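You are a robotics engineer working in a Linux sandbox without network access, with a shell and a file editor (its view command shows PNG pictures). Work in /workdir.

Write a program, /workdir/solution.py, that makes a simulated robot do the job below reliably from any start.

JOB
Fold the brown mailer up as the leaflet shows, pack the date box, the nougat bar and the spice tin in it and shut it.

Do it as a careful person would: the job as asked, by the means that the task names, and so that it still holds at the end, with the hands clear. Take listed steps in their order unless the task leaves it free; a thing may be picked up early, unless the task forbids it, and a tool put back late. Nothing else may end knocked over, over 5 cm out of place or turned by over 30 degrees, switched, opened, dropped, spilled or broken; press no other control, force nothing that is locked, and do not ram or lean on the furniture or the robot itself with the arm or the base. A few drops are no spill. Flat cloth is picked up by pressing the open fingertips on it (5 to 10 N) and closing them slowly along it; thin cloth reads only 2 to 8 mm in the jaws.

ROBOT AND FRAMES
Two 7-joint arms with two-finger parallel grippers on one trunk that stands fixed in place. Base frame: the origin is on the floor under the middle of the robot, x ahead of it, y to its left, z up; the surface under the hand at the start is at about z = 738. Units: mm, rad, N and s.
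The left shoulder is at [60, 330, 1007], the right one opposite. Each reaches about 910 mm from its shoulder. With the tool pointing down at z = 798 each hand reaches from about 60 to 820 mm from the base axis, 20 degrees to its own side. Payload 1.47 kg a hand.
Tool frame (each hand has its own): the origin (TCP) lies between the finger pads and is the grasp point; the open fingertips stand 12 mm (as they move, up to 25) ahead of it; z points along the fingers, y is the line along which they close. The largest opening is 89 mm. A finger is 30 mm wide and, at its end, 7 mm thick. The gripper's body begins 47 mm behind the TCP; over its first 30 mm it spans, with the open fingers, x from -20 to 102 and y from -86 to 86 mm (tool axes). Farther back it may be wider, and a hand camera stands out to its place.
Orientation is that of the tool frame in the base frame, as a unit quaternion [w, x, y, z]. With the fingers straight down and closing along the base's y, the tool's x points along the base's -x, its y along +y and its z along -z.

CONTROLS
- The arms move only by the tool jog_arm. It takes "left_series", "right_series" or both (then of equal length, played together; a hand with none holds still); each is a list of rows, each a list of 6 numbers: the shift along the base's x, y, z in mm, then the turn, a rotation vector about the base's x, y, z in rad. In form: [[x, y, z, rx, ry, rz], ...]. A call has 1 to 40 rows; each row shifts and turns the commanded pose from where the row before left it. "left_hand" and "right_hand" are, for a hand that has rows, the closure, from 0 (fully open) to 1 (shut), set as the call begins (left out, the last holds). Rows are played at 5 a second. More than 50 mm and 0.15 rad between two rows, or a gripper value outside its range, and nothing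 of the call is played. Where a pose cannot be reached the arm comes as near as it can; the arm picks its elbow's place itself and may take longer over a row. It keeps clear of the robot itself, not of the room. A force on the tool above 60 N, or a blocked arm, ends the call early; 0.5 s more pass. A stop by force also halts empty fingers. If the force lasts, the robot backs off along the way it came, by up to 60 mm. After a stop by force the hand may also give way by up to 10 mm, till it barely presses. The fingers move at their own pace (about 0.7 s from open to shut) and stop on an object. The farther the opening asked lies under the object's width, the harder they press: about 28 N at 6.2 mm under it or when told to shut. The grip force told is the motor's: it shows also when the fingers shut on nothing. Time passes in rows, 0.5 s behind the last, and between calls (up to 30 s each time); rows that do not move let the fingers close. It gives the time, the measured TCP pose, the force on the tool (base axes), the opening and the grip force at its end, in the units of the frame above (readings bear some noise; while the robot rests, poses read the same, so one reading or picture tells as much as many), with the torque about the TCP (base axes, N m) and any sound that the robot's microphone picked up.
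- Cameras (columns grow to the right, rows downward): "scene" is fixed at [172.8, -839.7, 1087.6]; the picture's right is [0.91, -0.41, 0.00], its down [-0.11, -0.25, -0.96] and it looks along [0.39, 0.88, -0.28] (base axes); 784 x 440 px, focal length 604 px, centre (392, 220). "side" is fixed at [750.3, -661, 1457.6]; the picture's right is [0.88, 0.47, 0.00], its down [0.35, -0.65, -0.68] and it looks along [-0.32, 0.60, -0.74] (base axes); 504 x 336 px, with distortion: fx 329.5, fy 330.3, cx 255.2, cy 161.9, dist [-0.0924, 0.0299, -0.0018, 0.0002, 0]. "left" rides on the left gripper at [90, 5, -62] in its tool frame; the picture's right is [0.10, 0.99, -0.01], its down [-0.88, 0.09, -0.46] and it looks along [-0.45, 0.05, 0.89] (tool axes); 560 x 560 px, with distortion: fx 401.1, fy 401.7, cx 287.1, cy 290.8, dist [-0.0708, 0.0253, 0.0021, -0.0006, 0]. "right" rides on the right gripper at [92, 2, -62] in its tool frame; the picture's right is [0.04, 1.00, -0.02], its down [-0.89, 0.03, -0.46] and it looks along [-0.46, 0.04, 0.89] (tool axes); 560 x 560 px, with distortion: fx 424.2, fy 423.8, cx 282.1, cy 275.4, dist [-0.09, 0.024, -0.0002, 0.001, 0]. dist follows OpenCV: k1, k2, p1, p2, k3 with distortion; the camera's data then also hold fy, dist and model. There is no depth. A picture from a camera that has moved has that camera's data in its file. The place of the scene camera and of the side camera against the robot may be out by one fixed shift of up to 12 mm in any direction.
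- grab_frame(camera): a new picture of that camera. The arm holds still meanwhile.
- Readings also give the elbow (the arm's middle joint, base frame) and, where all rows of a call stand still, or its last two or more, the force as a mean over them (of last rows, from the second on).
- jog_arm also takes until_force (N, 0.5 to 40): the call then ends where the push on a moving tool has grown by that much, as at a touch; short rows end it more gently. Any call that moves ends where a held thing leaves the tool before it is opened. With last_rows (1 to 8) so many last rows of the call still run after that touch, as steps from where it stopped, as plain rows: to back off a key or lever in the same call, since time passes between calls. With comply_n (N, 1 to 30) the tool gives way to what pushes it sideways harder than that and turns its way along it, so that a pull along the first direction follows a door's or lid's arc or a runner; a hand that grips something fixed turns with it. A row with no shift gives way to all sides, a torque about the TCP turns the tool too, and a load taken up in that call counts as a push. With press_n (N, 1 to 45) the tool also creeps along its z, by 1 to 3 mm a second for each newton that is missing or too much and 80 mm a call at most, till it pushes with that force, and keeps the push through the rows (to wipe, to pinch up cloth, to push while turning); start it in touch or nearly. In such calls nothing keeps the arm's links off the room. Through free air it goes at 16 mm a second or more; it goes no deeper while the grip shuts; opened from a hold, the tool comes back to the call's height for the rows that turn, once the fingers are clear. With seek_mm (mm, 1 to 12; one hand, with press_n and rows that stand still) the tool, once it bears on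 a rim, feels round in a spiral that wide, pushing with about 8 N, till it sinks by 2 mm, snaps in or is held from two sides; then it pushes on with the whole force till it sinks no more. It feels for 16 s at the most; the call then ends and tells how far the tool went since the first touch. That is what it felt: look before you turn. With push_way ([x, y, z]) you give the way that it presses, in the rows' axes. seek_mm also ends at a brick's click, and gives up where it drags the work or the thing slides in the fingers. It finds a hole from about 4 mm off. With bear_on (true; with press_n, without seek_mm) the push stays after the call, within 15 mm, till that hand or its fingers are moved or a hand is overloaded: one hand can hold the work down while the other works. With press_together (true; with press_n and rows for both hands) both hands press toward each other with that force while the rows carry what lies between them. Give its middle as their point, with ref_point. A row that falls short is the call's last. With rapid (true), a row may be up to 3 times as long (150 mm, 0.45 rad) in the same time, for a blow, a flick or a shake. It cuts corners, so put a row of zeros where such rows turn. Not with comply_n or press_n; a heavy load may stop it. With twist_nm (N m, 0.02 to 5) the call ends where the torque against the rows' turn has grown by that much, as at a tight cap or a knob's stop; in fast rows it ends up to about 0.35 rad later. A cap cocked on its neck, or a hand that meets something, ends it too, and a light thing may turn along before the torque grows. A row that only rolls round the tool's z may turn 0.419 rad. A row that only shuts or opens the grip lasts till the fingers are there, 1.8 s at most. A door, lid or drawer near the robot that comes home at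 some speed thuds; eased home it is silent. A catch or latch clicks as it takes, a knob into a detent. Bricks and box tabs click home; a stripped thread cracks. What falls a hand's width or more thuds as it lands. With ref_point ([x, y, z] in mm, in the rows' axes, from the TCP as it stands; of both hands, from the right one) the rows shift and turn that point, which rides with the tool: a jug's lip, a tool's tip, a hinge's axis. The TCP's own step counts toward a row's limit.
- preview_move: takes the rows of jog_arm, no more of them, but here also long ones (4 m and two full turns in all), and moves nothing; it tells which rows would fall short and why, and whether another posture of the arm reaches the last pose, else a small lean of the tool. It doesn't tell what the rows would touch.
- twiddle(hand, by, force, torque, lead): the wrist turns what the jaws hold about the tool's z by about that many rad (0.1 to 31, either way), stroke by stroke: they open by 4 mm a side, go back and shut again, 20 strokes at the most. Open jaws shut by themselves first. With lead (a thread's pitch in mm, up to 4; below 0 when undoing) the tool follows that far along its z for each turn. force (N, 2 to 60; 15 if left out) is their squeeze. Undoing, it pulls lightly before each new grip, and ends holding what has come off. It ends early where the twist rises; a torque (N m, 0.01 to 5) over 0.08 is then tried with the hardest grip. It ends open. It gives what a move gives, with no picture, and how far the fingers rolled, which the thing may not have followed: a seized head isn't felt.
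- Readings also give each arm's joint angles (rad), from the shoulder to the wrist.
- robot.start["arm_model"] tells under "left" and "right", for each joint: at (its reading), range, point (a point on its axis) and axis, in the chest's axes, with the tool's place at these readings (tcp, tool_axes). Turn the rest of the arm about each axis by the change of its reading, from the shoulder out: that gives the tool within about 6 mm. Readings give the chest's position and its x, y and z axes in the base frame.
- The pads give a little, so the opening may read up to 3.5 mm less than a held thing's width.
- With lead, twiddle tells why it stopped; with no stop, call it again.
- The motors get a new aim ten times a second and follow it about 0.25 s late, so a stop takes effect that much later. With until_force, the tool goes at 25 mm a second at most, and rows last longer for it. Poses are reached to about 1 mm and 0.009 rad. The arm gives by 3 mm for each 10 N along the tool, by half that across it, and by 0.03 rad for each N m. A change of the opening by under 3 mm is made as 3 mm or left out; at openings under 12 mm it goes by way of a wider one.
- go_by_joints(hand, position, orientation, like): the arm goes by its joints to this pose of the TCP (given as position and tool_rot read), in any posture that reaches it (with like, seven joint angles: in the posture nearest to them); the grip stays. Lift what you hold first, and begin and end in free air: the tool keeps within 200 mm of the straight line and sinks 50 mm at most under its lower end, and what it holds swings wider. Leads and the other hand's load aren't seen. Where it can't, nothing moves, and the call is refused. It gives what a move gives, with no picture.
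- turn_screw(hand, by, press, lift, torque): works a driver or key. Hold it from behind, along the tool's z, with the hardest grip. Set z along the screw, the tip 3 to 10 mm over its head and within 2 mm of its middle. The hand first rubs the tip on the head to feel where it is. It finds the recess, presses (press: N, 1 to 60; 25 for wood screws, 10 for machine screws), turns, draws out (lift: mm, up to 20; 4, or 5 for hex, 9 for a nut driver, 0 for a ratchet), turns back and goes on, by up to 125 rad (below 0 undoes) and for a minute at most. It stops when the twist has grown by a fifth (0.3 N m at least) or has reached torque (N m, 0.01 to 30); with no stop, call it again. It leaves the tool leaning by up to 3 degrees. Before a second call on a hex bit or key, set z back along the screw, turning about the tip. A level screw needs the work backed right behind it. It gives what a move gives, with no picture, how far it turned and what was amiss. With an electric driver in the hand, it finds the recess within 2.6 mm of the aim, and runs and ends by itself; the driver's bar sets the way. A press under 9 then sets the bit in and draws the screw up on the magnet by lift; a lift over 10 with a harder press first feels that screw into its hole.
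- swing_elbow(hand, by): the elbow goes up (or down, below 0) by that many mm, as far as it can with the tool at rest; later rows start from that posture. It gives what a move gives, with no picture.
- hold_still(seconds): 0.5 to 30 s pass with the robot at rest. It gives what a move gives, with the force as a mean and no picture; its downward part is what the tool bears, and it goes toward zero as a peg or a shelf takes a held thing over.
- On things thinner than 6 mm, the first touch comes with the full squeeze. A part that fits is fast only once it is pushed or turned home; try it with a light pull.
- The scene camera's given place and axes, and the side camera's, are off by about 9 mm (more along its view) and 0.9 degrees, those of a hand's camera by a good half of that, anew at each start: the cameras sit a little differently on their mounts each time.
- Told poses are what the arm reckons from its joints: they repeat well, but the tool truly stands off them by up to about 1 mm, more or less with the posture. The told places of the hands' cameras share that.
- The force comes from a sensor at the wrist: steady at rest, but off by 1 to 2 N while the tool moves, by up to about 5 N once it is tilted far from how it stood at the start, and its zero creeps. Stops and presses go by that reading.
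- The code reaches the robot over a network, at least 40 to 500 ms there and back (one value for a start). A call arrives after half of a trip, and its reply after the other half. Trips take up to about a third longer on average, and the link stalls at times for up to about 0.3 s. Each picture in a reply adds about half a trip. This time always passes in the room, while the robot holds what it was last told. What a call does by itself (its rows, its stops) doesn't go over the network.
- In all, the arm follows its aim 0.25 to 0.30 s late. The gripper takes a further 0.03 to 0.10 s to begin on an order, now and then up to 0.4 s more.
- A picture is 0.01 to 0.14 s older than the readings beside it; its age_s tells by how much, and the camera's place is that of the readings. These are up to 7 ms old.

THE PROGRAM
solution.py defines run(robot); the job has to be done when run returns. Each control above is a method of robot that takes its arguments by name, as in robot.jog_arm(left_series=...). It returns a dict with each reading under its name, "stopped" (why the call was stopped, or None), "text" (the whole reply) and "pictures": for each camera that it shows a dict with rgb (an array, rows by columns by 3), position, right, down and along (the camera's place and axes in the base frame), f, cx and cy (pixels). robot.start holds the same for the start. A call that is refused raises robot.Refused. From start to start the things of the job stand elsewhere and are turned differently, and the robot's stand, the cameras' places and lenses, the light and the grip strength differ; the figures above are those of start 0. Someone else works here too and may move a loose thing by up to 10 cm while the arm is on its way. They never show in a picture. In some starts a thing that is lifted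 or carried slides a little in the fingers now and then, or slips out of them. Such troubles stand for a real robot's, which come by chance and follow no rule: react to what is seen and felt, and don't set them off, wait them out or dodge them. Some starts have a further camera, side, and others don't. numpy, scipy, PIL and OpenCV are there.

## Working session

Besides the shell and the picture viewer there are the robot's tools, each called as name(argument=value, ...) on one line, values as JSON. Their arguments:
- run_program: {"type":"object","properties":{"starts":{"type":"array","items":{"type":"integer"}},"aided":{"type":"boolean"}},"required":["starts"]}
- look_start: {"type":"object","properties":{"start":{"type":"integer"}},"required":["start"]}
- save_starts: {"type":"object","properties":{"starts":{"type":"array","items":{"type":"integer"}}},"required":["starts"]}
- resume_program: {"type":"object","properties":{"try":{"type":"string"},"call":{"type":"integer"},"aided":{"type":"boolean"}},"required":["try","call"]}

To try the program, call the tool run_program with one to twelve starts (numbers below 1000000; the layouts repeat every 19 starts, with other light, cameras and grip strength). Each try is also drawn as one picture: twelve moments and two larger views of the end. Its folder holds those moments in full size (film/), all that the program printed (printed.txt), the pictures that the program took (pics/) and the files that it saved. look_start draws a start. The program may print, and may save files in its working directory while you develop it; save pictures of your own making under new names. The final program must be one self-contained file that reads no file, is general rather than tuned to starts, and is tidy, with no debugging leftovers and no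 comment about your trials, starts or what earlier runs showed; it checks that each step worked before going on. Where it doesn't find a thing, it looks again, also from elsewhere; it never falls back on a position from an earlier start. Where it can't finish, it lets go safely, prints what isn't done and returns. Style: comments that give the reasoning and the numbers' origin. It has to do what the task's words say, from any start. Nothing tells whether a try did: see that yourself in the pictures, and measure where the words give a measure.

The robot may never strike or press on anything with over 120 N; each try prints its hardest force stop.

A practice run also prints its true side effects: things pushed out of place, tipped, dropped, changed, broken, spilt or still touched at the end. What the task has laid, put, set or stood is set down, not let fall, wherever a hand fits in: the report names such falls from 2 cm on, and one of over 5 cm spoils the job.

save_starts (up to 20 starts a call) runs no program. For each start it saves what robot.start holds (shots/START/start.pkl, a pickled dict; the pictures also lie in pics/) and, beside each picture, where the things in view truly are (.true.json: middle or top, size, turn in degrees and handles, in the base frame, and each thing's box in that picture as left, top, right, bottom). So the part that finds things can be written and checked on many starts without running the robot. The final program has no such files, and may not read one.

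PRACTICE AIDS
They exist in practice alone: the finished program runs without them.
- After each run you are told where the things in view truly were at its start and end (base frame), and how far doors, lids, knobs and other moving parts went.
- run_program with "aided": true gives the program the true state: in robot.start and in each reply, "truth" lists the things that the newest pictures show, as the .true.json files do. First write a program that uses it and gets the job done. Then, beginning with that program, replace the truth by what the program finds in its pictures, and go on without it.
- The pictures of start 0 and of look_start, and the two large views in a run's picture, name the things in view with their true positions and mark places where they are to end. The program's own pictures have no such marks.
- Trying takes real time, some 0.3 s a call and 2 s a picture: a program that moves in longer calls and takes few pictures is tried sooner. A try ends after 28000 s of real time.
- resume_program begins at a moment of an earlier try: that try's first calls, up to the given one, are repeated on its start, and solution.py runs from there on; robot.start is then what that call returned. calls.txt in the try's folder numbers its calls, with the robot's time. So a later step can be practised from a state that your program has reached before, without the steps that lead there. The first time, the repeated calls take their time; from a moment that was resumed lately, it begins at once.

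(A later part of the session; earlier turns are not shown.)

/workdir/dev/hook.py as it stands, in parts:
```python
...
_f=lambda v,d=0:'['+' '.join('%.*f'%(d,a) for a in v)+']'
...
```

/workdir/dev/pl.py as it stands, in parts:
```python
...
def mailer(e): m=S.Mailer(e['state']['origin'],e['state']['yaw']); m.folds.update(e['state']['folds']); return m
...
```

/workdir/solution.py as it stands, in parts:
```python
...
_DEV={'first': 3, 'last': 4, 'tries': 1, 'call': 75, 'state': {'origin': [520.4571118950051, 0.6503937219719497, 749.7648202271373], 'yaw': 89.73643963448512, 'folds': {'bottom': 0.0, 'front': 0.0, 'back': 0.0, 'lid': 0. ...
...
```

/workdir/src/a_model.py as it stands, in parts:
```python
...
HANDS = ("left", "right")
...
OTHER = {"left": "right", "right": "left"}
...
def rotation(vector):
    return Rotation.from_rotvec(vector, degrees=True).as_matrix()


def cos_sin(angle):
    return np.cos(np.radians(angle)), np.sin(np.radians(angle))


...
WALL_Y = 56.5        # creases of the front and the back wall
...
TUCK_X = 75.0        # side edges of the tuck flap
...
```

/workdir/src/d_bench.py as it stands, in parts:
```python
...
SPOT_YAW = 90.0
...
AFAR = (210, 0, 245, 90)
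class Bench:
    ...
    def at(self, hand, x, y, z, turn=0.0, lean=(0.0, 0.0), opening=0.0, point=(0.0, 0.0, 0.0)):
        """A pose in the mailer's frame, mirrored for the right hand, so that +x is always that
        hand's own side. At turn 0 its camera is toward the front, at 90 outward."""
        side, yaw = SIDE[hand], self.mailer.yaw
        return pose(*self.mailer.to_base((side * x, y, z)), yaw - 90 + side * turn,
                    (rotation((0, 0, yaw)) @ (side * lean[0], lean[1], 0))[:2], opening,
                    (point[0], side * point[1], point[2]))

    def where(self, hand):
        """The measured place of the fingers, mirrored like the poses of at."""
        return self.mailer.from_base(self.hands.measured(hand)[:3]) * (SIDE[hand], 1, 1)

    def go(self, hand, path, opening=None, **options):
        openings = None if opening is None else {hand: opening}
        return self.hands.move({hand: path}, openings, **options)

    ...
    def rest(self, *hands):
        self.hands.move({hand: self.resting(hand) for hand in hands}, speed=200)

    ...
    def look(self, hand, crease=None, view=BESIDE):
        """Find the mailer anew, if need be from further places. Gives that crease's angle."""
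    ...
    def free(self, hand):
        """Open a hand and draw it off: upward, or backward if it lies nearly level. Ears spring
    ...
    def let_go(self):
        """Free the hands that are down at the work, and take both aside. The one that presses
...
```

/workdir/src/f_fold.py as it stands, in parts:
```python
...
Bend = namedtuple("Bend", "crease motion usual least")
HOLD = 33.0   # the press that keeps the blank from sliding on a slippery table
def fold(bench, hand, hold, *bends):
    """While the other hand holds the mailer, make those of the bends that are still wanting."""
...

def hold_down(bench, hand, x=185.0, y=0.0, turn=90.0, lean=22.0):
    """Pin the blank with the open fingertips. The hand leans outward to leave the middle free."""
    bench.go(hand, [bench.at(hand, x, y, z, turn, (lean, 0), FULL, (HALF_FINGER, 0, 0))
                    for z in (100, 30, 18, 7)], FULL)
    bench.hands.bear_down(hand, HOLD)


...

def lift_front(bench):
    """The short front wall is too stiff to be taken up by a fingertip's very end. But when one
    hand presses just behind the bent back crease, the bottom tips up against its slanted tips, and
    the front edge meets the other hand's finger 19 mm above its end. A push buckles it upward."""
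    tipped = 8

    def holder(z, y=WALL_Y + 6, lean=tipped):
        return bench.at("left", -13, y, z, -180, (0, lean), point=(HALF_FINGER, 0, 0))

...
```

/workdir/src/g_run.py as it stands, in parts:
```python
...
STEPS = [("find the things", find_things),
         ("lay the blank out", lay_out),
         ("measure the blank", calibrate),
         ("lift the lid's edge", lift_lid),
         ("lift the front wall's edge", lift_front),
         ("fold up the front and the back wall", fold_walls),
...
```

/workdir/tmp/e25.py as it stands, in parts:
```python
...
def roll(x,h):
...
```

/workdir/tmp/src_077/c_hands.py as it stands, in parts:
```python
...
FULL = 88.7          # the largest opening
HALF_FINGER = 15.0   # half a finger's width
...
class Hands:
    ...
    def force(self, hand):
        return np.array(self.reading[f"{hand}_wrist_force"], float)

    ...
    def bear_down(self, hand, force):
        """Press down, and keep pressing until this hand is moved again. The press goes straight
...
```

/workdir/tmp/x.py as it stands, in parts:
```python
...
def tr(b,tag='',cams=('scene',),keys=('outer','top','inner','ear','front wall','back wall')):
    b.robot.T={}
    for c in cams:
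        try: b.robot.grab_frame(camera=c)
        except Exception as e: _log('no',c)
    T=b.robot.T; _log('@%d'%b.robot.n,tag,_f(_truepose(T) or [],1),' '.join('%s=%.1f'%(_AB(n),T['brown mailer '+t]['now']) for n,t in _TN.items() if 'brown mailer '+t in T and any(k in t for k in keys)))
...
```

```bash
cd /workdir && cat src/g_run.py; sed -n 175,450p src/f_fold.py
```

```text
# ---------------------------------------------------------------------------------------------
# Packing and shutting

AT_THE_BACK = 22.0   # with the date box's middle behind this y, the nougat bar fits before it
# About half of the difference in likeness between each good and card.
STANDS_OUT = {"date box": 0.2, "nougat bar": 0.17, "spice tin": 0.9}


def seen_in_box(bench, hand, name):
    """Where a good lies in the box, as its y; told by its colour from above. Card in the box's
    shade can pass for pink or orange, so only what stands out from the card round it counts."""
    bench.look(hand, view=np.add(ABOVE, (20 * bench.tries, 0, 0, 20 * bench.tries)))
    picture = bench.picture(hand)
    grid = np.array(list(product(range(-80, 81), range(-54, 55), [CARD + GOODS_HEIGHT])))
    points = bench.mailer.to_base(grid)
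    likeness = picture.sample(picture.likeness[name], points)
    coloured = ((picture.sample(picture.coloured[name], points) > 0.5)
                & (likeness > np.median(likeness) + STANDS_OUT[name]))
    if coloured.sum() < COLOUR_SHARE[name] * np.prod(GOODS[name]):
        raise Setback(f"the {name} doesn't show in the box")
    return np.percentile(grid[coloured, 1], [3, 97]).mean()


def push_back(bench, hand):
    """The wide knuckles let the date box down only in the middle of the box. Fingers that open
    between it and the front wall then push it to the back, without pushing the box about."""
    def fingers(y, z, lean, opening):
        return bench.at(hand, 0, y, z, 90, (0, lean), opening)

    bench.go(hand, [fingers(-30, z, 8, 0) for z in (190, 75, 75)] + [fingers(-37, 30, 8, 0)], 0)
    if bench.go(hand, fingers(-37, 15, 8, 0), until_force=5) and bench.where(hand)[2] > 19:
        bench.hands.lift(hand, 160)   # the fingers came down on it
        return
    for opening, lean in ((14, 4), (35, 0)):
        bench.go(hand, [fingers(opening / 2 - 34 - lean / 2, 15, lean, opening)] * 2, opening)
    bench.go(hand, [fingers(-16, z, 0, 26) for z in (15, 190)], 26)


def slid(bench, hand, name):
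    """How far a long good has slid toward the hand's camera, which sees that end's lower edge."""
    if name == "spice tin":
        return 0.0
    good, picture = bench.goods[name], bench.picture(hand)
    tcp, axes = tool_frame(bench.hands.measured(hand))
    foot = np.array(list(product(range(20, 90), (-8, 0, 8), [tip_reach(good.width) + GRIP_Z])))
    coloured = picture.sample(picture.coloured[name], tcp + foot @ axes.T) > 0.5
    return np.clip(foot[coloured, 0].max() - good.length / 2, -20, 20) if coloured.any() else 0.0


def seat(bench, name):
    """The y and the height for a good. The date box lies at the back, the nougat bar before it
    and the tin on top of the two, all clear of the flaps that come down inside the walls. If the
    date box has stayed in front, the nougat bar goes on it and the tin behind it."""
    if name == "date box":
        return -3, CARD
    dates = bench.packed["date box"]
    if name == "nougat bar":
        return (-19, CARD) if dates > AT_THE_BACK else (np.clip(dates, -25, 12), CARD + GOODS_HEIGHT)
    return (12, CARD + GOODS_HEIGHT) if dates > AT_THE_BACK else (26, CARD)


def put_in(bench, name):
    y, floor = seat(bench, name)
    with picked_up(bench, name) as hand:
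        lifted = bench.hands.aim[hand]
        turn = 0 if name == "spice tin" else np.copysign(90, SIDE[hand] * lifted[3])
        fingers = partial(bench.at, hand, turn=turn, opening=bench.goods[name].width)
        bench.look(OTHER[hand], view=AFAR)
        carry(bench, hand, [raised(lifted, bench.table + CARRY_Z - lifted[2]),
                            fingers(220, -15, CARRY_Z), fingers(0, -15, CARRY_Z)], 120)
        bench.look(OTHER[hand], view=AFAR)
        place = fingers(0, y, floor + GRIP_Z, point=(slid(bench, hand, name), 0, 0))
        bench.go(hand, raised(place, 30), speed=60)
        # Jaws that open by more than 5 mm across the box wedge themselves in it.
        put_down(bench, hand, place, GOODS_HEIGHT + 2, 4.0 if turn else 9.0)
    bench.go(hand, [raised(place, 75), fingers(20, -30, 200)], speed=100)
    bench.rest(OTHER[hand])
    return hand


def pack(bench, name):
    hand = "left"
    if bench.tries or bench.goods[name] is None:
        with suppress(Setback):   # a good that has fallen into the box doesn't show on the table
            bench.survey()
        bench.let_go()
    if bench.goods[name] is not None:
        hand = put_in(bench, name)
    y = seen_in_box(bench, hand, name)
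    for _ in range(2):
        if name == "date box" and y <= AT_THE_BACK:
            push_back(bench, hand)
            y = seen_in_box(bench, hand, name)
    bench.rest(hand)
    bench.packed[name] = y
    del bench.goods[name]


def on_lid(bench, angle, along, opening, lean=0.0, off=0.0):
    """The right hand's rear fingertip on the lid, which is open by angle, this far along from
    its crease."""
    c, s = cos_sin(angle)
    off += CARD / 2
    return bench.at("right", 0, WALL_Y - along * c + off * s, HINGE_Z + along * s + off * c,
                    90, (0, lean), opening, (0, -opening / 2, 0))


def tuck_in(bench, wide):
    """The right hand goes astride the ridge of the lid, which is open by the angle wide. Its rear
    finger brings the lid down, and its front finger bends the tuck flap in past the front wall."""
    rear = partial(on_lid, bench)

    def behind(angle, off=0.0):
        return rear(angle, np.interp(angle, [38, 70, 110, 130], [93, 87, 87, 94]), FULL,
                    np.interp(angle, [70, 120], [10, 25]), off)

    def straddle(angle, tuck, lean):
        """So deep over the ridge that the front fingertip bends the tuck flap to this angle."""
        (c, s), (flap_c, flap_s) = cos_sin(angle - lean), cos_sin(tuck - angle + lean)
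        depth = (56 - 1.5 / s - 1.5 / flap_s) / (c / s + flap_c / flap_s)
        return rear(angle, LID - (depth + 1.5 * c) / s, 56, lean)

    def go(path, opening=None, **options):
        bench.go("right", path, opening, **options)
        if np.linalg.norm(bench.hands.force("right")) > 14:   # the creases resist with up to 6 N
            raise Setback("the lid is jammed")

    clear = rear(max(wide, 90), 105, FULL) - rear(max(wide, 90), 0, FULL)
    go([bench.at("right", 150, 60, 260, 90), behind(wide, 15) + clear, behind(wide, 15)], FULL)
    go([behind(angle) for angle in np.linspace(wide, 38, 10)], speed=60)
    go([rear(38, 93, 56, 10)] * 2, 56)
    tuck = TUCKED + 2 + 3 * bench.tries   # the lid yields by a few degrees of that
    go([straddle(38, *bend) for bend in np.linspace((50, 10), (tuck, 0), 8)])
    # The hand turns with the lid, because a finger that slid along the sprung flap would lock it.
    # Once the flap's end is under the rim, the hand moves on toward the front and lets it go.
    go([straddle(angle, tuck, angle - 38) for angle in range(35, 22, -3)])
    go([rear(angle, along, 56, lean) for angle, along, lean in
        ((22, 62, -17), (17, 72, -8), (10, 82, 0), (5, 92, 0))], speed=25)
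    for opening in (38, 20, 0):
        go(rear(4, 92, opening), opening, speed=20)


def shut_lid(bench):
    """The left hand lies on a side wall and holds the box, and the right one shuts the lid. The
    left fingertips keep to the wall's outer half, since the lid's edge passes close by it."""
    bench.look("right", "lid")
    bench.go("left", [bench.at("left", 220, -30, 130, 0, (20, 0))]
             + [bench.at("left", x, -2, z, -90, (82, 0), 50, (-HALF_FINGER, 0, 0))
                for x, z in ((130, 80), (EAR_X + 1, 66))], 50)
    bench.hands.bear_down("left", 30)
    wide = 90 - bench.look("right", "lid")
    if wide > 20:
        tuck_in(bench, wide)
    else:
        bench.go("right", [raised(on_lid(bench, wide, 92, 0), by) for by in (90, 10)], 0)
    bench.go("right", on_lid(bench, -6, 92, 0), speed=10, until_force=20)
    down = bench.where("right")[2] < RIM + 2
    bench.hands.wait(15)
    # Only the tuck flap's friction keeps the lid down, and a lid that is let go fast jumps up.
    bench.go("right", raised(bench.hands.aim["right"], 16), speed=2)
    bench.hands.lift("right", 30)
    bench.hands.lift("left", 30)
    bench.let_go()
    bench.mailer.folds.update({"lid": 90, "tuck": 90})
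    if bench.look("right", "lid") < 83 or not down:
        raise Setback("the lid doesn't stay down")
    bench.let_go()


# ---------------------------------------------------------------------------------------------
# The job

STEPS = [("find the things", find_things),
         ("lay the blank out", lay_out),
         ("measure the blank", calibrate),
         ("lift the lid's edge", lift_lid),
         ("lift the front wall's edge", lift_front),
         ("fold up the front and the back wall", fold_walls),
         ("fold in the right ears", partial(fold_ears, hand="right")),
         ("fold in the left ears", partial(fold_ears, hand="left")),
         ("raise the left outer wall", partial(start_side_wall, hand="left")),
         ("fold the right side wall", partial(fold_side_wall, hand="right", hold=hold_upright)),
         ("fold the left side wall", partial(fold_side_wall, hand="left", hold=pinch_wall)),
         ("fold the tuck flap and the left wing", fold_left_flaps),
         ("fold the right wing and lean the lid back", fold_right_flaps),
         *((f"pack the {name}", partial(pack, name=name)) for name in GOODS),
         ("shut the lid", shut_lid)]


def run(robot):
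    bench = Bench(robot)
    for number, (task, step) in enumerate(STEPS):
        for bench.tries in range(4):
            try:
                step(bench)
                break
            except (Setback, robot.Refused) as setback:
                print(f"Setback while trying to {task}: {setback}")
                bench.let_go()
                if str(setback) == OUT_OF_REACH:   # an arm may have wound itself to a joint's end
                    with suppress(Setback, robot.Refused):
                        bench.unwind()
                        bench.rest(*HANDS)
        else:
            print("Not done:", "; ".join(task for task, _ in STEPS[number:]))
            return
    print("The mailer is folded, packed and shut.")
# Side walls

# A side wall's top fits between the front and the back wall only while these stand at under 91
# degrees, and over their ears only from about 84 on. Pressing the mailer down adds a degree.
NEARLY_UPRIGHT = 86.0


def astride(bench, hand, x, z, opening, y=-4.0, lean=(0.0, 0.0)):
    """A pose with one finger inside a side wall and one outside."""
    return bench.at(hand, x, y, z, 0, lean, opening)


def take_as_folded(bench, hand, outer, top, inner):
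    bench.mailer.folds.update({f"{hand} outer": outer, f"{hand} top": top, f"{hand} inner": inner})


def draw_ears(bench, hand, y, narrowest):
    """While the walls lean outward, their ears point upward. Two fingertips that close on the
    ears' sloping edges, and sink along with them, draw both walls upright."""
    def fingers(opening, above=0):
        return bench.at(hand, EAR_X, y, 40 + 0.32 * opening + above, 90, opening=opening)

    bench.go(hand, [bench.at(hand, 170, -20, 130, 90), fingers(56, 42), fingers(56, 22)], 56)
    for opening in np.linspace(56, narrowest, 3):
        bench.go(hand, fingers(opening), opening, speed=30)
    bench.mailer.folds.update({name: 90 for name in PANELS if name.endswith("ear")})


def pinch(bench, hand, what):
    if bench.hands.grip(hand, 0) < CARD / 2:
        raise Setback(f"the fingers missed the {what}")


def pinch_ears(bench, hand, z=4.6):
    """The tips of both ears meet in the middle of the side, so one pinch keeps both walls up."""
    fingers = partial(astride, bench, hand, EAR_X, y=0, lean=(0, -4))
    bench.go(hand, [astride(bench, hand, 170, 130, 40, -15), fingers(110, 40, y=-8),
                    fingers(30, 40)], 40)
    bench.go(hand, [fingers(30, 16)] * 2 + [fingers(z, 16)], 16, speed=60)
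    pinch(bench, hand, "ears")
    bench.mailer.folds.update(front=NEARLY_UPRIGHT, back=NEARLY_UPRIGHT)


def hold_upright(bench, hand):
    """The other hand draws the walls upright for this one to hold, and sees how they stand. Each
    mm that it is off the middle tilts them by 1.7 degrees, and each mm of its opening by 0.45."""
    other = OTHER[hand]
    y, narrowest = 0.0, 30.0
    for attempt in range(4):
        if attempt:
            bench.free(hand)
            bench.mailer.folds.update(front=74, back=74)
        bench.look(other, "back")
        if bench.mailer.folds[f"{other} inner"]:
            # A side flap that has sprung out again covers the far ears. The near ones, pinched
            # 10 mm higher and pressed down, turn the walls by the 12 degrees that are missing.
            pinch_ears(bench, hand, 14.5)
            bench.go(hand, raised(bench.hands.aim[hand], -10), speed=20)
            bench.hands.bear_down(hand, 15)
            return
        draw_ears(bench, other, y, narrowest)
        pinch_ears(bench, hand)
        bench.hands.lift(other, 80)
        bench.look(other)
        front, back = (bench.mailer.folds[wall] - NEARLY_UPRIGHT for wall in ("front", "back"))
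        if max(abs(front), abs(back)) < 2.5:
            return
        y = np.clip(y + (front - back) / 2 / 1.7, -3, 3)
        narrowest = np.clip(narrowest + (front + back) / 2 / 0.45, 16, 42)


def pinch_wall(bench, hand):
    bench.look(hand)
    bench.go(hand, [astride(bench, hand, x, z, 30, y) for x, y, z in
                    ((150, -25, 150), (EAR_X, -8, 90), (EAR_X, -4, 72), (EAR_X, -4, 9))], 30)
    pinch(bench, hand, "side wall")


def flap_finger(bench, hand, x, z, lean, level=0.0):
    """Shut fingers against a side flap: the narrow side of the tips while they lie nearly level
    under it (level 1), the inner finger's back once it stands (level 0)."""
    return bench.at(hand, x, -8, z, -90 * level, (lean, 0),
                    point=(HALF_FINGER * level, PAD * (1 - level), 0))


def under_flap(bench, hand, angle):
    c, s = cos_sin(angle)
    return flap_finger(bench, hand, SIDE_X + 104 * c, 104 * s, np.interp(angle, [50, 90], [55, 30]),
                       np.interp(angle, [50, 90], [1, 0]))


def raise_outer_wall(bench, hand):
    """The other hand, which holds the far side, tips the mailer by 9 degrees. That lifts the
    flap's end by 45 mm, so that the fingers get under it."""
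    holder = OTHER[hand]
    level = bench.hands.aim[holder]
    outward = (bench.at(holder, 1, 0, 0) - bench.at(holder, 0, 0, 0))[:2]
    bench.go(hand, [bench.at(hand, 230, -8, 140, 0, (20, 0)), flap_finger(bench, hand, 232, 60, 55, 1),
                    flap_finger(bench, hand, 228, 29, 55, 1)], 0)
    if bench.mailer.folds[f"{hand} outer"] < 22:
        bench.go(holder, level + np.r_[outward, 1, 0, 9 * outward, 0, 0, 0])
    bench.go(hand, under_flap(bench, hand, 16))
    bench.hands.move({hand: under_flap(bench, hand, 30), holder: level})
    bench.hands.bear_down(holder, 15)
    bench.go(hand, [under_flap(bench, hand, angle) for angle in range(40, 91, 10)])


def roll_inner_wall(bench, hand):
    """Raise the side flap, roll it over the ears and push it down into the box, which takes about
    4 N. A flap that has sprung out again is curled already, and is gathered from outside."""
    def over(angle):
        c, s = cos_sin(angle)
        radius = np.interp(angle, [100, 170], [45, 38])
        return flap_finger(bench, hand, 88 + radius * c, RIM + radius * s,
                           np.interp(angle, [100, 160], [30, 0]))

    fingers = partial(astride, bench, hand)
    if bench.mailer.folds[f"{hand} inner"]:
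        bench.look(hand)
        bench.go(hand, [fingers(x, z, FULL, -8, (lean, 0)) for x, z, lean in
                        ((150, 140, 35), (125, 58, 35), (70, 66, 35), (51, 58, 10))], FULL)
        for opening in (66, 44):
            bench.go(hand, fingers(95 - opening / 2, 56, opening, -8, (10, 0)), opening)
    else:
        bench.look(hand, f"{hand} outer")
        raise_outer_wall(bench, hand)
        bench.go(hand, [over(angle) for angle in range(100, 176, 15)])
        bench.go(hand, fingers(84, 63, 60, -8), 60, speed=75)
        if bench.go(hand, fingers(83, 39, 60, -8), until_force=11):
            raise Setback("the inner wall is jammed")
    for inner, opening, z in ((50, 44, 36), (58, 36, 20), (61, 33, 8)):
        bench.go(hand, fingers(inner + opening / 2, z, opening), opening, speed=40)


def lock_inner_wall(bench, hand):
    """Pinch the inner wall against the ears. Then the hand tilts until its palm lies on the wall's
    top, and presses the tabs into their slots while the slack jaws keep the wall from springing
    out."""
    fingers = partial(astride, bench, hand, opening=13)
    tilted = partial(fingers, EAR_X + 0.5, lean=(0, -35))
    for _ in range(3):
        bench.go(hand, [fingers(x, 8) for x in (80, 83, 85, 86, EAR_X, EAR_X)], 0)
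        if bench.hands.opening(hand) < 2.5 * CARD:
            raise Setback("the side flap didn't come up")
        # Three layers of card are 10 mm thick. While the tabs drag on the bottom the jaws stay
        # wider than that, and rocking the hand frees them.
        for _ in range(3):
            if bench.hands.opening(hand) >= 11:
                bench.go(hand, [fingers(EAR_X, 9, lean=(6, 0))] * 2 + [fingers(EAR_X, 8)])
        bench.hands.grip(hand, 13)
        tilt = [fingers(EAR_X, 22), tilted(28, y=15), tilted(28, y=34)]
        bench.go(hand, tilt, speed=60)
        bench.go(hand, tilted(0, y=34), speed=10, until_force=25)
        bench.go(hand, tilt[::-1], speed=60)
        if bench.hands.clicks[hand] >= 2:
            take_as_folded(bench, hand, 90, 90, 90)
            bench.mailer.folds.update(front=89, back=89)
            return
        bench.go(hand, fingers(EAR_X, 8))
    take_as_folded(bench, hand, 50, 47, 64)   # as it springs out when the hand leaves it
    raise Setback("the side wall's tabs didn't click home")


def start_side_wall(bench, hand):
    """The leaflet has both outer walls up before an inner wall is rolled in."""
    hold_upright(bench, OTHER[hand])
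    bench.look(hand, f"{hand} outer")
    raise_outer_wall(bench, hand)
    bench.go(hand, [under_flap(bench, hand, angle) for angle in range(80, 29, -10)]
             + [flap_finger(bench, hand, 230, 70, 55, 1), bench.resting(hand)])
    bench.free(OTHER[hand])
    bench.mailer.folds.update({f"{hand} outer": 29, "front": 74, "back": 74})
    if bench.look(OTHER[hand], f"{hand} outer") < 15:
        raise Setback("the side flap didn't come up")


def fold_side_wall(bench, hand, hold):
    hold(bench, OTHER[hand])
    roll_inner_wall(bench, hand)
    lock_inner_wall(bench, hand)
    bench.let_go()


# ---------------------------------------------------------------------------------------------
# The lid's flaps

# The tuck flap passes the front wall when it is bent by over 104 degrees. The less it is ever bent
# beyond that, the harder it springs against the wall afterwards, and the better it holds the lid.
TUCKED = 115.0


def hold_front(bench, hand):
    """Hold the box down by its front wall, where the hand is clear of the lid's flaps."""
    bench.go(hand, [bench.at(hand, 170, -70, 130, 60)]
             + [bench.at(hand, x, -WALL_Y, z, 90, (28, 0)) for x, z in ((55, 85), (46, 33))], 30)
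    pinch(bench, hand, "front wall")
    bench.hands.bear_down(hand, 20)


def on_tuck(bench, hand, lid, tuck, away=0.0):
    """The pose that pinches the tuck flap from the side, with these angles of the two creases."""
    flap = rotation((lid + tuck, 0, 0))
    crease = np.array([0, WALL_Y, HINGE_Z]) + rotation((lid, 0, 0)) @ (0, 0, LID)
    turn, lean = turn_and_lean(flap @ tool_frame(pose(0, 0, 0, 180, (62, 0)))[1], 220)
    return bench.at(hand, *(crease + flap @ (42 + away, 0, 29 + away / 2)), turn - 270, lean)


def pinch_tuck(bench, hand):
    fingers = partial(on_tuck, bench, hand, bench.mailer.folds["lid"], bench.mailer.folds["tuck"])
    bench.go(hand, [bench.at(hand, 210, 0, 200, -40, (30, 0)), fingers(85), fingers(55), fingers(0)],
             36)
    pinch(bench, hand, "tuck flap")


def bend_tuck(bench, hand):
    """The tuck flap is pinched and turned, and keeps about half of that bend."""
    fingers = partial(on_tuck, bench, hand)
    pinch_tuck(bench, hand)
    bench.go(hand, [fingers(-tuck / 10, tuck)
                    for tuck in np.linspace(bench.mailer.folds["tuck"], TUCKED, 11)])
    bench.go(hand, [fingers(*folds) for folds in np.linspace((-TUCKED / 10, TUCKED), (0, 60), 6)])
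    bench.hands.grip(hand, 20)
    bench.go(hand, fingers(0, 60, 100))


def bend_wing(bench, hand):
    """A level hand sweeps the wing forward and in. Then one finger reaches behind the lid and the
    jaws squeeze the wing against it to 150 degrees, from where it returns to 90."""
    def finger(out, forward, opening=0.0):
        return bench.at(hand, WING_X + out, WALL_Y - forward, 135, -90, (80, 0), opening,
                        (HALF_FINGER, -opening / 2, 0))

    def behind(angle, radius):
        # At first the wing's edge bears on the thick part of the finger, later on its tip.
        c, s = cos_sin(angle)
        thick = np.interp(angle, [30, 50], [1, 0])
        return finger(radius * c + 1.5 * s - 8.5 * thick,
                      radius * s - 1.5 * c - np.interp(angle, [80, 100], [PAD, -PAD]) - PAD * thick
                      + np.interp(angle, [0, 20, 90], [0, 7, 0]))

    bench.go(hand, [bench.at(hand, 230, -50, 140, 0, (20, 0)), finger(110, 0), finger(70, -28),
                    finger(30, -28)], 0)
    bench.go(hand, [behind(angle, np.interp(angle, [30, 50, 80, 100], [40, 36, 40, 30]))
                    for angle in range(0, 136, 15)], speed=40)
    bench.go(hand, [behind(110, 32), finger(30, 36)], speed=60)
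    bench.go(hand, [finger(30, 36, 56)] * 2, 56)
    bench.go(hand, [finger(10, 36, 56), finger(-12, 35, 56), finger(-30, 27, 56)], speed=40)
    gap = CARD + 30 * np.tan(np.radians(180 - 156))
    bench.go(hand, [finger(-30, 27, 36)] * 2, 36)
    bench.go(hand, [finger(-30, gap - CARD / 2, gap)] * 2, gap)
    bench.hands.wait(8)
    bench.go(hand, [finger(-30, 26, 36)] * 2, 36)
    bench.go(hand, [finger(-15, 30, 36), finger(10, 30, 36)], speed=50)
    bench.go(hand, finger(80, 30, 36))


def lean_lid(bench, hand):
    """The lid has to lean back by some 35 degrees for a hand with the date box to get past it."""
    fingers = partial(on_tuck, bench, hand)
    pinch_tuck(bench, hand)
    bench.go(hand, [fingers(lid, 65) for lid in np.linspace(bench.mailer.folds["lid"], -70, 8)])
    bench.hands.wait(5)
    bench.go(hand, [fingers(-55, 65), fingers(-40, 60)])
    bench.hands.grip(hand, 20)
    bench.go(hand, fingers(-40, 60, 100))


def fold_left_flaps(bench):
    fold(bench, "left", hold_front,
         Bend("tuck", bend_tuck, 58, 46), Bend("left wing", bend_wing, 90, 65))


def fold_right_flaps(bench):
    fold(bench, "right", hold_front,
         Bend("right wing", bend_wing, 90, 65), Bend("lid", lean_lid, -39, -30))
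```

```bash
cd /workdir
cat dev/xp.py; echo ----; cat tmp/x1.py; echo ----; cat dev/hook.py; cat dev/xl; cat dev/mk
```

```text
# ---- experiment helpers
def tr(b,tag='',cams=('scene',),keys=('outer','top','inner','ear','front wall','back wall')):
    b.robot.T={}
    for c in cams:
        try: b.robot.grab_frame(camera=c)
        except Exception as e: _log('no',c)
    T=b.robot.T; _log('@%d'%b.robot.n,tag,_f(_truepose(T) or [],1),' '.join('%s=%.1f'%(_AB(n),T['brown mailer '+t]['now']) for n,t in _TN.items() if 'brown mailer '+t in T and any(k in t for k in keys)))
def place(b,x,y,z,yaw): b.mailer.origin[:]=x,y,z; b.mailer.yaw=yaw
def only(f): STEPS[:]=[('x',f)]*(_DEV.get('first',0)+1); _DEV['tries']=1
def tl(b,tag):
    b.robot.T={}
    for c in ('scene','right','left'):
        b.robot.grab_frame(camera=c)
    _log('@%d'%b.robot.n,tag,_f(_truepose(b.robot.T) or [],1),' '.join('%s=%.1f/z%.0f'%(_AB(n[13:]),t['now'],t['centre'][2]-b.table) for n,t in sorted(b.robot.T.items()) if 'lid' in n or 'tuck' in n or 'front wall' in n or 'back wall' in n))
----
_g0=Bench.go
def _go(s,hand,path,opening=None,**o):
    if hand=='right' and len(np.atleast_2d(path))>32 and _DEV.get('n',0)<2:
        _DEV['n']=_DEV.get('n',0)+1
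        for a,b_ in ((0,6),(6,14),(14,27)) if _DEV['n']==1 else ((0,27),):
            _g0(s,hand,path[a:b_]); tr(s,'RES %d f %s'%(b_,_f(s.hands.force(hand),1)),keys=('back wall',))
        p=s.hands.aim[hand].copy(); p[1]-=40
        return _g0(s,hand,p)
    return _g0(s,hand,path,opening,**o)
Bench.go=_go
def x(b):
    for k in range(2):
        b.rest(*HANDS); b.look('right',view=AFAR); hold_down(b,'left',x=30)
        pry_lid(b,'right'); b.let_go()
    lift_lid(b); _log('RES',_f(b.hands.reading['right_joint angles'],2))
STEPS[3]=('x',x)
----


# ======================= development hook (not part of the final program) =======================
import pickle as _pk, sys as _sys, json as _js, time as _tm
_LOG=open('log.txt','w',buffering=1); _print=print
def _log(*a): _print(*a,file=_LOG)
def print(*a): _print(*a); _log('##',*a)
_f=lambda v,d=0:'['+' '.join('%.*f'%(d,a) for a in v)+']'
_AB=lambda n:''.join(w[0] for w in n.split()).upper()
_TN={'front':'front wall','back':'back wall','lid':'lid','tuck':'tuck flap'}
for _h in HANDS:
    for _a,_b in (('front ear',)*2,('back ear',)*2,('wing','lid wing'),('outer','outer wall'),('top','wall top'),('inner','inner wall')): _TN[f'{_h} {_a}']=f'{OTHER[_h]} {_b}'
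class _Stop(BaseException): pass
class _Proxy:
    def __init__(s,r): s.r=r; s.start=r.start; s.Refused=r.Refused; s.n=_DEV.get('call',0); s.b=None; s.T={}; s.pics=[]
    def __getattr__(s,name):
        def call(**kw):
            s.n+=1; r=getattr(s.r,name)(**kw)
            fr=_sys._getframe(1); who=[]
            while fr:
                if fr.f_code.co_name not in('play','move','go','call','run','_run','<listcomp>','_step','_go','_look2','_look','_survey','view','picture'): who.append('%s:%d'%(fr.f_code.co_name,fr.f_lineno))
                fr=fr.f_back
            who=who[0] if who[0].split(':')[0] not in ('grip','lift','bear_down','wait','rest','look') else who[1]+'/'+who[0].split(':')[0]
            if name=='grab_frame':
                for t in r.get('truth') or []: s.T[t['name']]=t
                d=r['pictures'][kw['camera']]
                if d is not None:
                    s.pics.append(dict(n=s.n,who=who,cam=kw['camera'],data={k:v for k,v in d.items() if k!='rgb'},truth=r.get('truth'),state=_state(s.b),reading={k:v for k,v in s.b.hands.reading.items() if k not in('pictures','arm_model','truth')}))
                    _pk.dump(s.pics,open('pics.pkl','wb'))
                return r
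            H=s.b.hands; old=H.reading; H.reading=r
            hs=[h for h in HANDS if h+'_series' in kw or kw.get('hand')==h or np.linalg.norm(r[h+'_wrist_force'])>6] or HANDS
            ex=[l for l in r['text'].split('\n') if not l.startswith(('left_','right_','chest','time_s')) and 'joints allow' not in l and not l.startswith('stops so far')]
            ex=' | '.join(ex).replace("the force on the tool changed by as much as was asked; the commanded pose now lies on the row's line, as far along as the tool got",'touch').replace('out of reach, approached as far as the arm can','OOR').replace('; the commanded pose is now the measured one','')
            def tip(h):
                p=H.measured(h); t,R=tool_frame(p); return s.b.mailer.from_base(t+R[:,2]*tip_reach(np.clip(H.opening(h),0,FULL)))
            _log(' %d %s t%.0f'%(s.n,who,r['time_s']),*[h[0].upper()+_f(tip(h),1)+'F'+_f(H.force(h)@rotation((0,0,s.b.mailer.yaw)),_DEV.get('fd',0))+'w%.1f/%.2g'%(H.opening(h),r[h+'_finger_force']) for h in hs],ex[:260]); H.reading=old
            if who.split(':')[0] in _DEV.get('spy',()):
                T={}
                for c in ('scene',*hs[-1:]): s.n+=1; T.update({t['name']:t for t in s.r.grab_frame(camera=c).get('truth') or []}); s.pics.append(dict(n=s.n,who='spy',cam=c,truth=None))
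                _pk.dump(s.pics,open('pics.pkl','wb'))
                _log('      ~',' '.join('%s=%.1f'%(_AB(n),T['brown mailer '+t]['now']) for n,t in _TN.items() if abs(T.get('brown mailer '+t,{}).get('now',0))>2 and not('ear' in n and abs(T['brown mailer '+t]['now']-90)<2)))
            return r
        return call
def _state(b): return dict(origin=b.mailer.origin.tolist(),yaw=float(b.mailer.yaw),folds={k:float(v) for k,v in b.mailer.folds.items()},mounts={h:b.mounts[h].tolist() for h in HANDS},goods={k:g and [np.asarray(g.centre).tolist(),*map(float,g[1:])] for k,g in b.goods.items()},packed={k:float(v) for k,v in b.packed.items()})
def _truepose(T):
    A=[];B=[]
    for n,p in (('front wall',(0,-56.5)),('back wall',(0,56.5)),('left outer wall',(-90.7,0)),('right outer wall',(90.7,0))):
        if 'brown mailer '+n in T: A.append(p); B.append(T['brown mailer '+n]['pivot'][:2])
    if 'brown mailer' in T: A.append((0,0)); B.append(T['brown mailer']['centre'][:2])
    if len(A)<2: return None
    a=np.array(A)@[1,1j]; b=np.array(B)@[1,1j]; r=np.vdot(a-a.mean(),b-b.mean()); r/=abs(r); o=b.mean()-r*a.mean()
    return o.real,o.imag,nearest(np.degrees(np.angle(r)),90)
def _report(b,tag):
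    T=b.robot.T; m=b.mailer; tp=_truepose(T)
    fo=[(n,v,T.get('brown mailer '+_TN.get(n,'-'),{}).get('now')) for n,v in m.folds.items()]
    _log('@%d'%b.robot.n,tag,_f([*m.origin,m.yaw],1),'err'+_f(np.r_[m.origin[:2],m.yaw]-tp,1) if tp else '','sh'+_f(_SH,2),' '.join('%s=%.0f%s'%(_AB(n),v,'' if t is None else '(%.0f)'%t) for n,v,t in fo if (abs(v)>2 or abs(t or 0)>2) and not(v==90 and abs((t or 90)-90)<4))); _SH.clear()
_SH=[]; _fit=fit_mailer
def fit_mailer(*a,**k): r=_fit(*a,**k); _SH.append(r); return r
_fg=find_good
def find_good(name,*a,**k):
    g=_fg(name,*a,**k); t=_P.T.get(name)
    _log('@%d'%_P.n,name,g and _f([*g.centre,*g[1:]]),'err'+_f([*(g.centre-t['centre'][:2]),nearest(g.yaw-t['yaw'],0,180)*(name!='spice tin'),g.length-t['size'][0],g.width-t['size'][1]],1) if g and t else ''); return g
_l=Bench.look
def _look(s,*a,**k):
    s.robot.T={}
    try: return _l(s,*a,**k)
    finally: _report(s,'look')
Bench.look=_look; _s=Bench.survey
def _survey(s,*a,**k):
    s.robot.T={}
    try: return _s(s,*a,**k)
    finally: _report(s,'survey')
Bench.survey=_survey; _i=Bench.__init__
def _init(s,robot):
    _i(s,robot); robot.b=s; S=_DEV.get('state')
    if S:
        s.mailer=Mailer(S['origin'],S['yaw']); s.mailer.folds.update(S['folds'])
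        for h in HANDS: s.mounts[h][:]=S['mounts'][h]
        s.goods={k:g and Good(np.array(g[0]),*g[1:]) for k,g in S['goods'].items()}; s.packed=S.get('packed',{})
Bench.__init__=_init; _run=run; _STATES={}
def _step(i,task,f,b):
    if b.tries>=_DEV.get('tries',9): raise _Stop
    if not b.tries: _STATES[i]=dict(call=b.robot.n,state=_state(b)); _js.dump(_STATES,open('states.json','w'))
    _log('== %d %s (try %d) call %d t%.0f'%(i,task,b.tries,b.robot.n,b.hands.reading['time_s'])); f(b)
    if f in(calibrate,find_things): _report(b,'calib '+' '.join(_f(m,1) for m in b.mounts.values()))
def run(robot):
    global _P; _P=_Proxy(robot); t0=_tm.time()
    STEPS[:]=[(t,partial(_step,i,t,f)) for i,(t,f) in enumerate(STEPS)][_DEV.get('first',0):_DEV.get('last',99)+1]
    try: _run(_P)
    except _Stop: _log('## dev stop')
    _log('## end t%.0f real %.0f cpu %.0f'%(_P.b.hands.reading['time_s'],_tm.time()-t0,_tm.process_time()))
#!/bin/bash
# compact log of the last experiment: right hand only
grep -v -E "/look|/rest|/lift|let_go|ease_off" $(ls -d runs/* | tail -1)/log.txt | sed -E 's/^ *([0-9]+) [^ ]+ t[0-9]+ L\[[^]]*\](F\[[^]]*\])[^ ]* R\[[^]]*\]/\1 L\2 R/; s/w[0-9.]+\/[0-9.]+//' | awk '/^@/{print p, $0; p=""; next} {if(p)print p; p=$0} END{print p}' | cut -c1-${1:-150}
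#!/usr/bin/env python3
"""mk [final] | mk [first=N] [last=N] [tries=N] [run=026_start3] [extra=file]"""
import sys,glob,json,os
os.chdir('/workdir'); s=''.join(open(f).read() for f in sorted(glob.glob('src/*.py')))
if sys.argv[1:]!=['final']:
    o=dict(a.split('=') for a in sys.argv[1:]); d={k:int(v) for k,v in o.items() if k in('first','last','tries')}
    if 'spy' in o: d['spy']=o['spy'].split(',')
    if 'run' in o: d.update(json.load(open(sorted(glob.glob('runs/'+o['run']+'*'))[0]+'/states.json'))[o['first']]); print('resume at call',d['call'])
    s+='\n_DEV=%r\n'%d+open('dev/hook.py').read()
    if 'extra' in o: s+=open(o['extra']).read()
open('solution.py','w').write(s); compile(s,'solution.py','exec')
```

```bash
cd /workdir && python - <<'E'
s=open('src/f_fold.py').read()
a=s.index('def hold_down('); b=s.index('def lift_front(')
new='''def hold_down(bench, hand, x=185.0):
    """Pin the blank with the open fingertips. The hand leans outward to leave the middle free."""
    bench.go(hand, [bench.at(hand, x, 0, z, 90, (22, 0), FULL, (HALF_FINGER, 0, 0))
                    for z in (100, 30, 18, 7)], FULL)
    bench.hands.bear_down(hand, HOLD)


def pry_lid(bench, hand):
    """No finger fits under flat card. But a finger that is pushed against the card's edge takes
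    the edge up with it by friction. If its tip gets lower than the edge, it also leans over and
    scoops it. The lid is taken at the tuck flap's side edge, where no crease can buckle."""
    def finger(into, angle, low, scoop=0):
        c, s = cos_sin(angle)
        return bench.at(hand, TUCK_X - into, WALL_Y + 185 * c, low + 185 * s, -90,
                        (min(5 * angle, scoop), 0), point=(HALF_FINGER, 0, 0))

    bench.go(hand, [bench.at(hand, 200, 100, 120, -20)] + [finger(-9, 0, z) for z in (60, 8)], 0)
    # The tips go just into the table, or lower where the lid overhangs it.
    touched = bench.go(hand, finger(-9, 0, -6), speed=15, until_force=3)
    low = bench.where(hand)[2] - 0.8 if touched else -6.0
    scoop = 0 if touched and bench.mailer.folds["back"] < 4 else 35
    # The holding hand yields by twisting, so that 13 mm into the edge are a push of only 7 N.
    into = 11 if scoop else 13
    bench.go(hand, [finger(-7, 0, low), finger(into, 0, low)], speed=15)
    bench.go(hand, [finger(into + min(angle / 2, 3 + bench.tries), angle, low, scoop)
                    for angle in (*range(1, 8), *range(10, 56, 5), 55, 45, 35, 25)]
             + [finger(-15, 22, low, scoop), finger(-55, 30, low, scoop)])


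def lift_lid(bench):
    """The push may turn the blank by a few degrees, so it comes from the side that rights it."""
    bench.rest(*HANDS)
    hand = "right" if bench.mailer.yaw > SPOT_YAW - 2.5 else "left"
    fold(bench, hand, partial(hold_down, x=30), Bend("back", pry_lid, 18, 11))


'''
open('src/f_fold.py','w').write(s[:a]+new+s[b:])
E
cat > tmp/x1.py <<'E'
_DEV['fd']=1
E
cat dev/xp.py tmp/x1.py > tmp/x.py; dev/mk first=3 last=4 run=077_start71 extra=tmp/x.py
```

```text
resume at call 75
```

resume_program(try="077_start71", call=75, aided=true)

```text
start 71: the program ran to its end; ended at 282 s after 52 calls; force stops 0; side effects: none; picture: runs/083_start71/film.png
truly, at the start (base frame, mm): brown mailer middle [456.0, -60.0, 751.0], turned 12.0 degrees; date box middle [467.0, -348.0, 758.0], turned -21.0 degrees; brown mailer inside top [455.0, -56.0, 752.0], turned 12.0 degrees; nougat bar middle [509.0, 308.0, 757.0], turned 8.0 degrees; spice tin middle [317.0, -236.0, 758.0], turned -60.0 degrees; brown mailer front wall middle [474.0, -143.0, 751.0], turned to 0.0 degrees (shut 90.0, open 0.0); brown mailer left front ear middle [364.0, -166.0, 751.0], turned to -0.0 degrees (shut 90.0, open 0.0); brown mailer right front ear middle [584.0, -119.0, 751.0], turned to -0.0 degrees (shut 90.0, open 0.0); brown mailer left outer wall middle [339.0, -85.0, 751.0], turned to -0.0 degrees (shut 90.0, open 0.0); brown mailer right lid wing middle [519.0, 128.0, 751.0], turned to 0.0 degrees (shut 90.0, open 0.0); brown mailer lid middle [421.0, 106.0, 751.0], turned to -0.0 degrees (shut 90.0, open 0.0); brown mailer left wall top middle [307.0, -92.0, 751.0], turned to -0.0 degrees (shut 90.0, open 0.0); brown mailer tuck flap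 middle [404.0, 184.0, 751.0], turned to -0.0 degrees (shut 90.0, open 0.0); brown mailer left inner wall middle [276.0, -99.0, 751.0], turned to -0.0 degrees (shut 90.0, open 0.0); brown mailer back wall middle [438.0, 24.0, 751.0], turned to -0.0 degrees (shut 90.0, open 0.0); brown mailer right back ear middle [548.0, 46.0, 751.0], turned to 0.0 degrees (shut 90.0, open 0.0)
truly, at the end (base frame, mm): brown mailer middle [515.0, -1.0, 751.0], turned 90.0 degrees; date box middle [467.0, -348.0, 758.0], turned -21.0 degrees; brown mailer inside top [511.0, -1.0, 752.0], turned 90.0 degrees; nougat bar middle [509.0, 308.0, 757.0], turned 8.0 degrees; spice tin middle [349.0, -419.0, 758.0], turned -105.0 degrees; brown mailer right inner wall middle [516.0, 183.0, 752.0], turned to -0.0 degrees (shut 90.0, open 0.0); brown mailer right wall top middle [516.0, 152.0, 752.0], turned to 0.0 degrees (shut 90.0, open 0.0); brown mailer right front ear middle [597.0, 111.0, 763.0], turned to -0.3 degrees (shut 90.0, open 0.0); brown mailer right outer wall middle [516.0, 119.0, 751.0], turned to 0.7 degrees (shut 90.0, open 0.0); brown mailer right back ear middle [432.0, 112.0, 757.0], turned to 0.1 degrees (shut 90.0, open 0.0); brown mailer left wall top middle [515.0, -153.0, 752.0], turned to 0.1 degrees (shut 90.0, open 0.0); brown mailer left inner wall middle [515.0, -185.0, 752.0], turned to -0.0 degrees (shut 90.0, open 0.0); brown mailer left outer wall middle [515.0, -121.0, 751.0], turned to 0.7 degrees (shut 90.0, open 0.0); brown mailer left front ear middle [596.0, -113.0, 763.0], turned to -0.7 degrees (shut 90.0, open 0.0); brown mailer left back ear middle [431.0, -113.0, 757.0], turned to 0.3 degrees (shut 90.0, open 0.0); brown mailer right lid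 wing middle [348.0, 101.0, 774.0], turned to 0.0 degrees (shut 90.0, open 0.0)
truly, parts that move: brown mailer front wall turns from 90 (shut) to 0 (open) degrees: 0 at the start, 0 to 26.5 on the way, 26.4 at the end; brown mailer left front ear turns from 90 (shut) to 0 (open) degrees: -0 at the start, -0.7 to -0 on the way, -0.7 at the end; brown mailer right front ear turns from 90 (shut) to 0 (open) degrees: -0 at the start, -0.3 to -0 on the way, -0.3 at the end; brown mailer left outer wall turns from 90 (shut) to 0 (open) degrees: -0 at the start, -0 to 2.3 on the way, 0.7 at the end; brown mailer right lid wing turns from 90 (shut) to 0 (open) degrees: 0 at the start, -0.1 to 0 on the way, 0 at the end; brown mailer lid turns from 90 (shut) to 0 (open) degrees: -0 at the start, -0.1 to 0.5 on the way, -0.1 at the end; brown mailer left wall top turns from 90 (shut) to 0 (open) degrees: -0 at the start, -0 to 0.1 on the way, 0.1 at the end; brown mailer tuck flap turns from 90 (shut) to 0 (open) degrees: -0 at the start, -0.3 to 0.6 on the way, 0.6 at the end
Setback while trying to lift the lid's edge: the back crease isn't bent far enough
The mailer is folded, packed and shut.
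```

```bash
cd /workdir && dev/xl 170 | head -60
```

```text
== 3 lift the lid's edge (try 0) call 75 t148 @78 look [520.0 1.1 749.8 89.7] err[-0.9 0.9 0.2] sh[0.91 0.91] 
 79 hold_down:1127 t160 L[16.8 0.5 13.4]F[-0.4 -0.4 0.0] 
 80 hold_down:1129/bear_down t162 L[17.1 4.7 7.5]F[-4.3 0.2 27.1]  @82 look [519.8 0.8 749.8 89.7] err[-1.0 0.6 0.3] sh[0.69 0.69 0.69 0.69] 
83 LF[-5.1 0.9 30.2] RF[0.4 0.1 0.3] 
84 LF[-4.9 0.9 30.3] RF[0.3 -0.2 0.4] stopped in row 5 (right hand): touch
85 LF[-1.6 2.0 32.4] RF[-9.2 1.4 6.6] 
86 LF[-0.2 2.2 32.7] RF[0.4 0.0 0.1]  @89 look [518.8 3.9 749.8 87.3] err[-1.2 0.9 -0.1] sh[0.45 0.61 0.45 0.61 0.29 0.45] 
## Setback while trying to lift the lid's edge: the back crease isn't bent far enough
== 3 lift the lid's edge (try 1) call 93 t196 @96 look [519.6 2.5 749.8 87.5] err[-0.3 -0.8 -0.0] sh[0.71 0.71] 
 97 hold_down:1127 t205 R[-16.0 0.1 11.2]F[0.6 -0.1 0.3] 
 98 hold_down:1129/bear_down t206 R[-16.3 3.0 7.8]F[4.4 -1.0 25.8]  @100 look [519.2 3.8 749.8 87.2] err[-0.4 0.4 -0.0] sh[0.52 0.61 0.52 0.61] 
101 LF[0.0 0.0 0.1] RF[4.7 0.4 30.4] 
102 LF[0.2 0.2 0.5] RF[4.6 0.4 30.5] stopped in row 5 (left hand): touch
103 LF[10.2 0.9 7.5] RF[0.5 2.4 32.2] 
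104 LF[-0.0 0.1 -0.1] RF[-0.3 1.9 31.8]  @107 look [516.9 0.2 749.8 90.4] err[-0.7 0.2 0.2] sh[0.53 0.55 0.53 0.55 0.21 0.38] B=16(15)
== 4 lift the front wall's edge (try 0) call 111 t242 @113 look [516.0 0.3 749.8 90.4] err[-0.9 0.6 0.4] sh[0.86 0.86 0.34] B=15
 114 lift_front:1177 t252 L[-13.5 45.5 8.8]F[-0.1 -0.2 0.1] 
 115 lift_front:1178/bear_down t254 L[-12.1 48.3 4.4]F[-0.8 -1.3 26.7] 
116 LF[-0.7 -2.7 30.5] RF[0.5 -0.2 0.2] 
117 LF[-0.9 -0.9 31.2] RF[0.7 0.1 -0.6] 
 120 lift_front:1188 t266 L[-13.3 14.5 2.9]F[-0.2 0.3 0.7]  @127 look [514.4 -0.6 749.8 89.9] err[-0.9 0.4 0.2] sh[0.84 0.84 0.84 0.84 0.33 0.60] F=26 B=12
## The mailer is folded, packed and shut.
## end t282 real 143 cpu 3
```

```bash
cd /workdir
cat > tmp/x1.py <<'E'
_DEV['fd']=1
def trial(b,hand,into,follow,dz,turn):
    def finger(into, angle, low):
        c, s = cos_sin(angle)
        return b.at(hand, TUCK_X - into, WALL_Y + 185 * c, low + 185 * s, -90+turn, point=(HALF_FINGER, 0, 0))
    b.rest(*HANDS); b.look(hand,view=AFAR); hold_down(b,OTHER[hand],x=30); b.look(hand,'back')
    b.go(hand, [b.at(hand, 200, 100, 120, -20)] + [finger(-9, 0, z) for z in (60, 8)], 0)
    b.go(hand, finger(-9, 0, -6), speed=15, until_force=3)
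    low=b.where(hand)[2]+dz
    b.go(hand, [finger(-7, 0, low), finger(into, 0, low)], speed=15); f0=b.hands.force(hand)@rotation((0,0,b.mailer.yaw))
    b.go(hand, [finger(into+min(a/2,follow), a, low) for a in (*range(1,8),10,13)]); f1=b.hands.force(hand)@rotation((0,0,b.mailer.yaw))
    tr(b,'RES %s into %g follow %g dz %g low %.1f f0 %s f1 %s z %.1f'%(hand,into,follow,dz,low,_f(f0,1),_f(f1,1),b.where(hand)[2]),keys=('back wall',))
    b.go(hand,[finger(into,6,low),finger(-15,6,low),finger(-55,30,low)]); b.let_go()
def x(b):
    for into,follow,dz in ((8,2,-0.8),(10,0,-0.8),(13,0,-0.8),(10,3,0.3),(13,3,-0.8),(6,4,-0.8)):
        for hand in ('right','left'):
            trial(b,hand,into,follow,dz,0)
STEPS[3]=('x',x)
E
cat dev/xp.py tmp/x1.py > tmp/x.py; dev/mk first=3 last=3 tries=1 run=077_start71 extra=tmp/x.py
```

```text
resume at call 75
```

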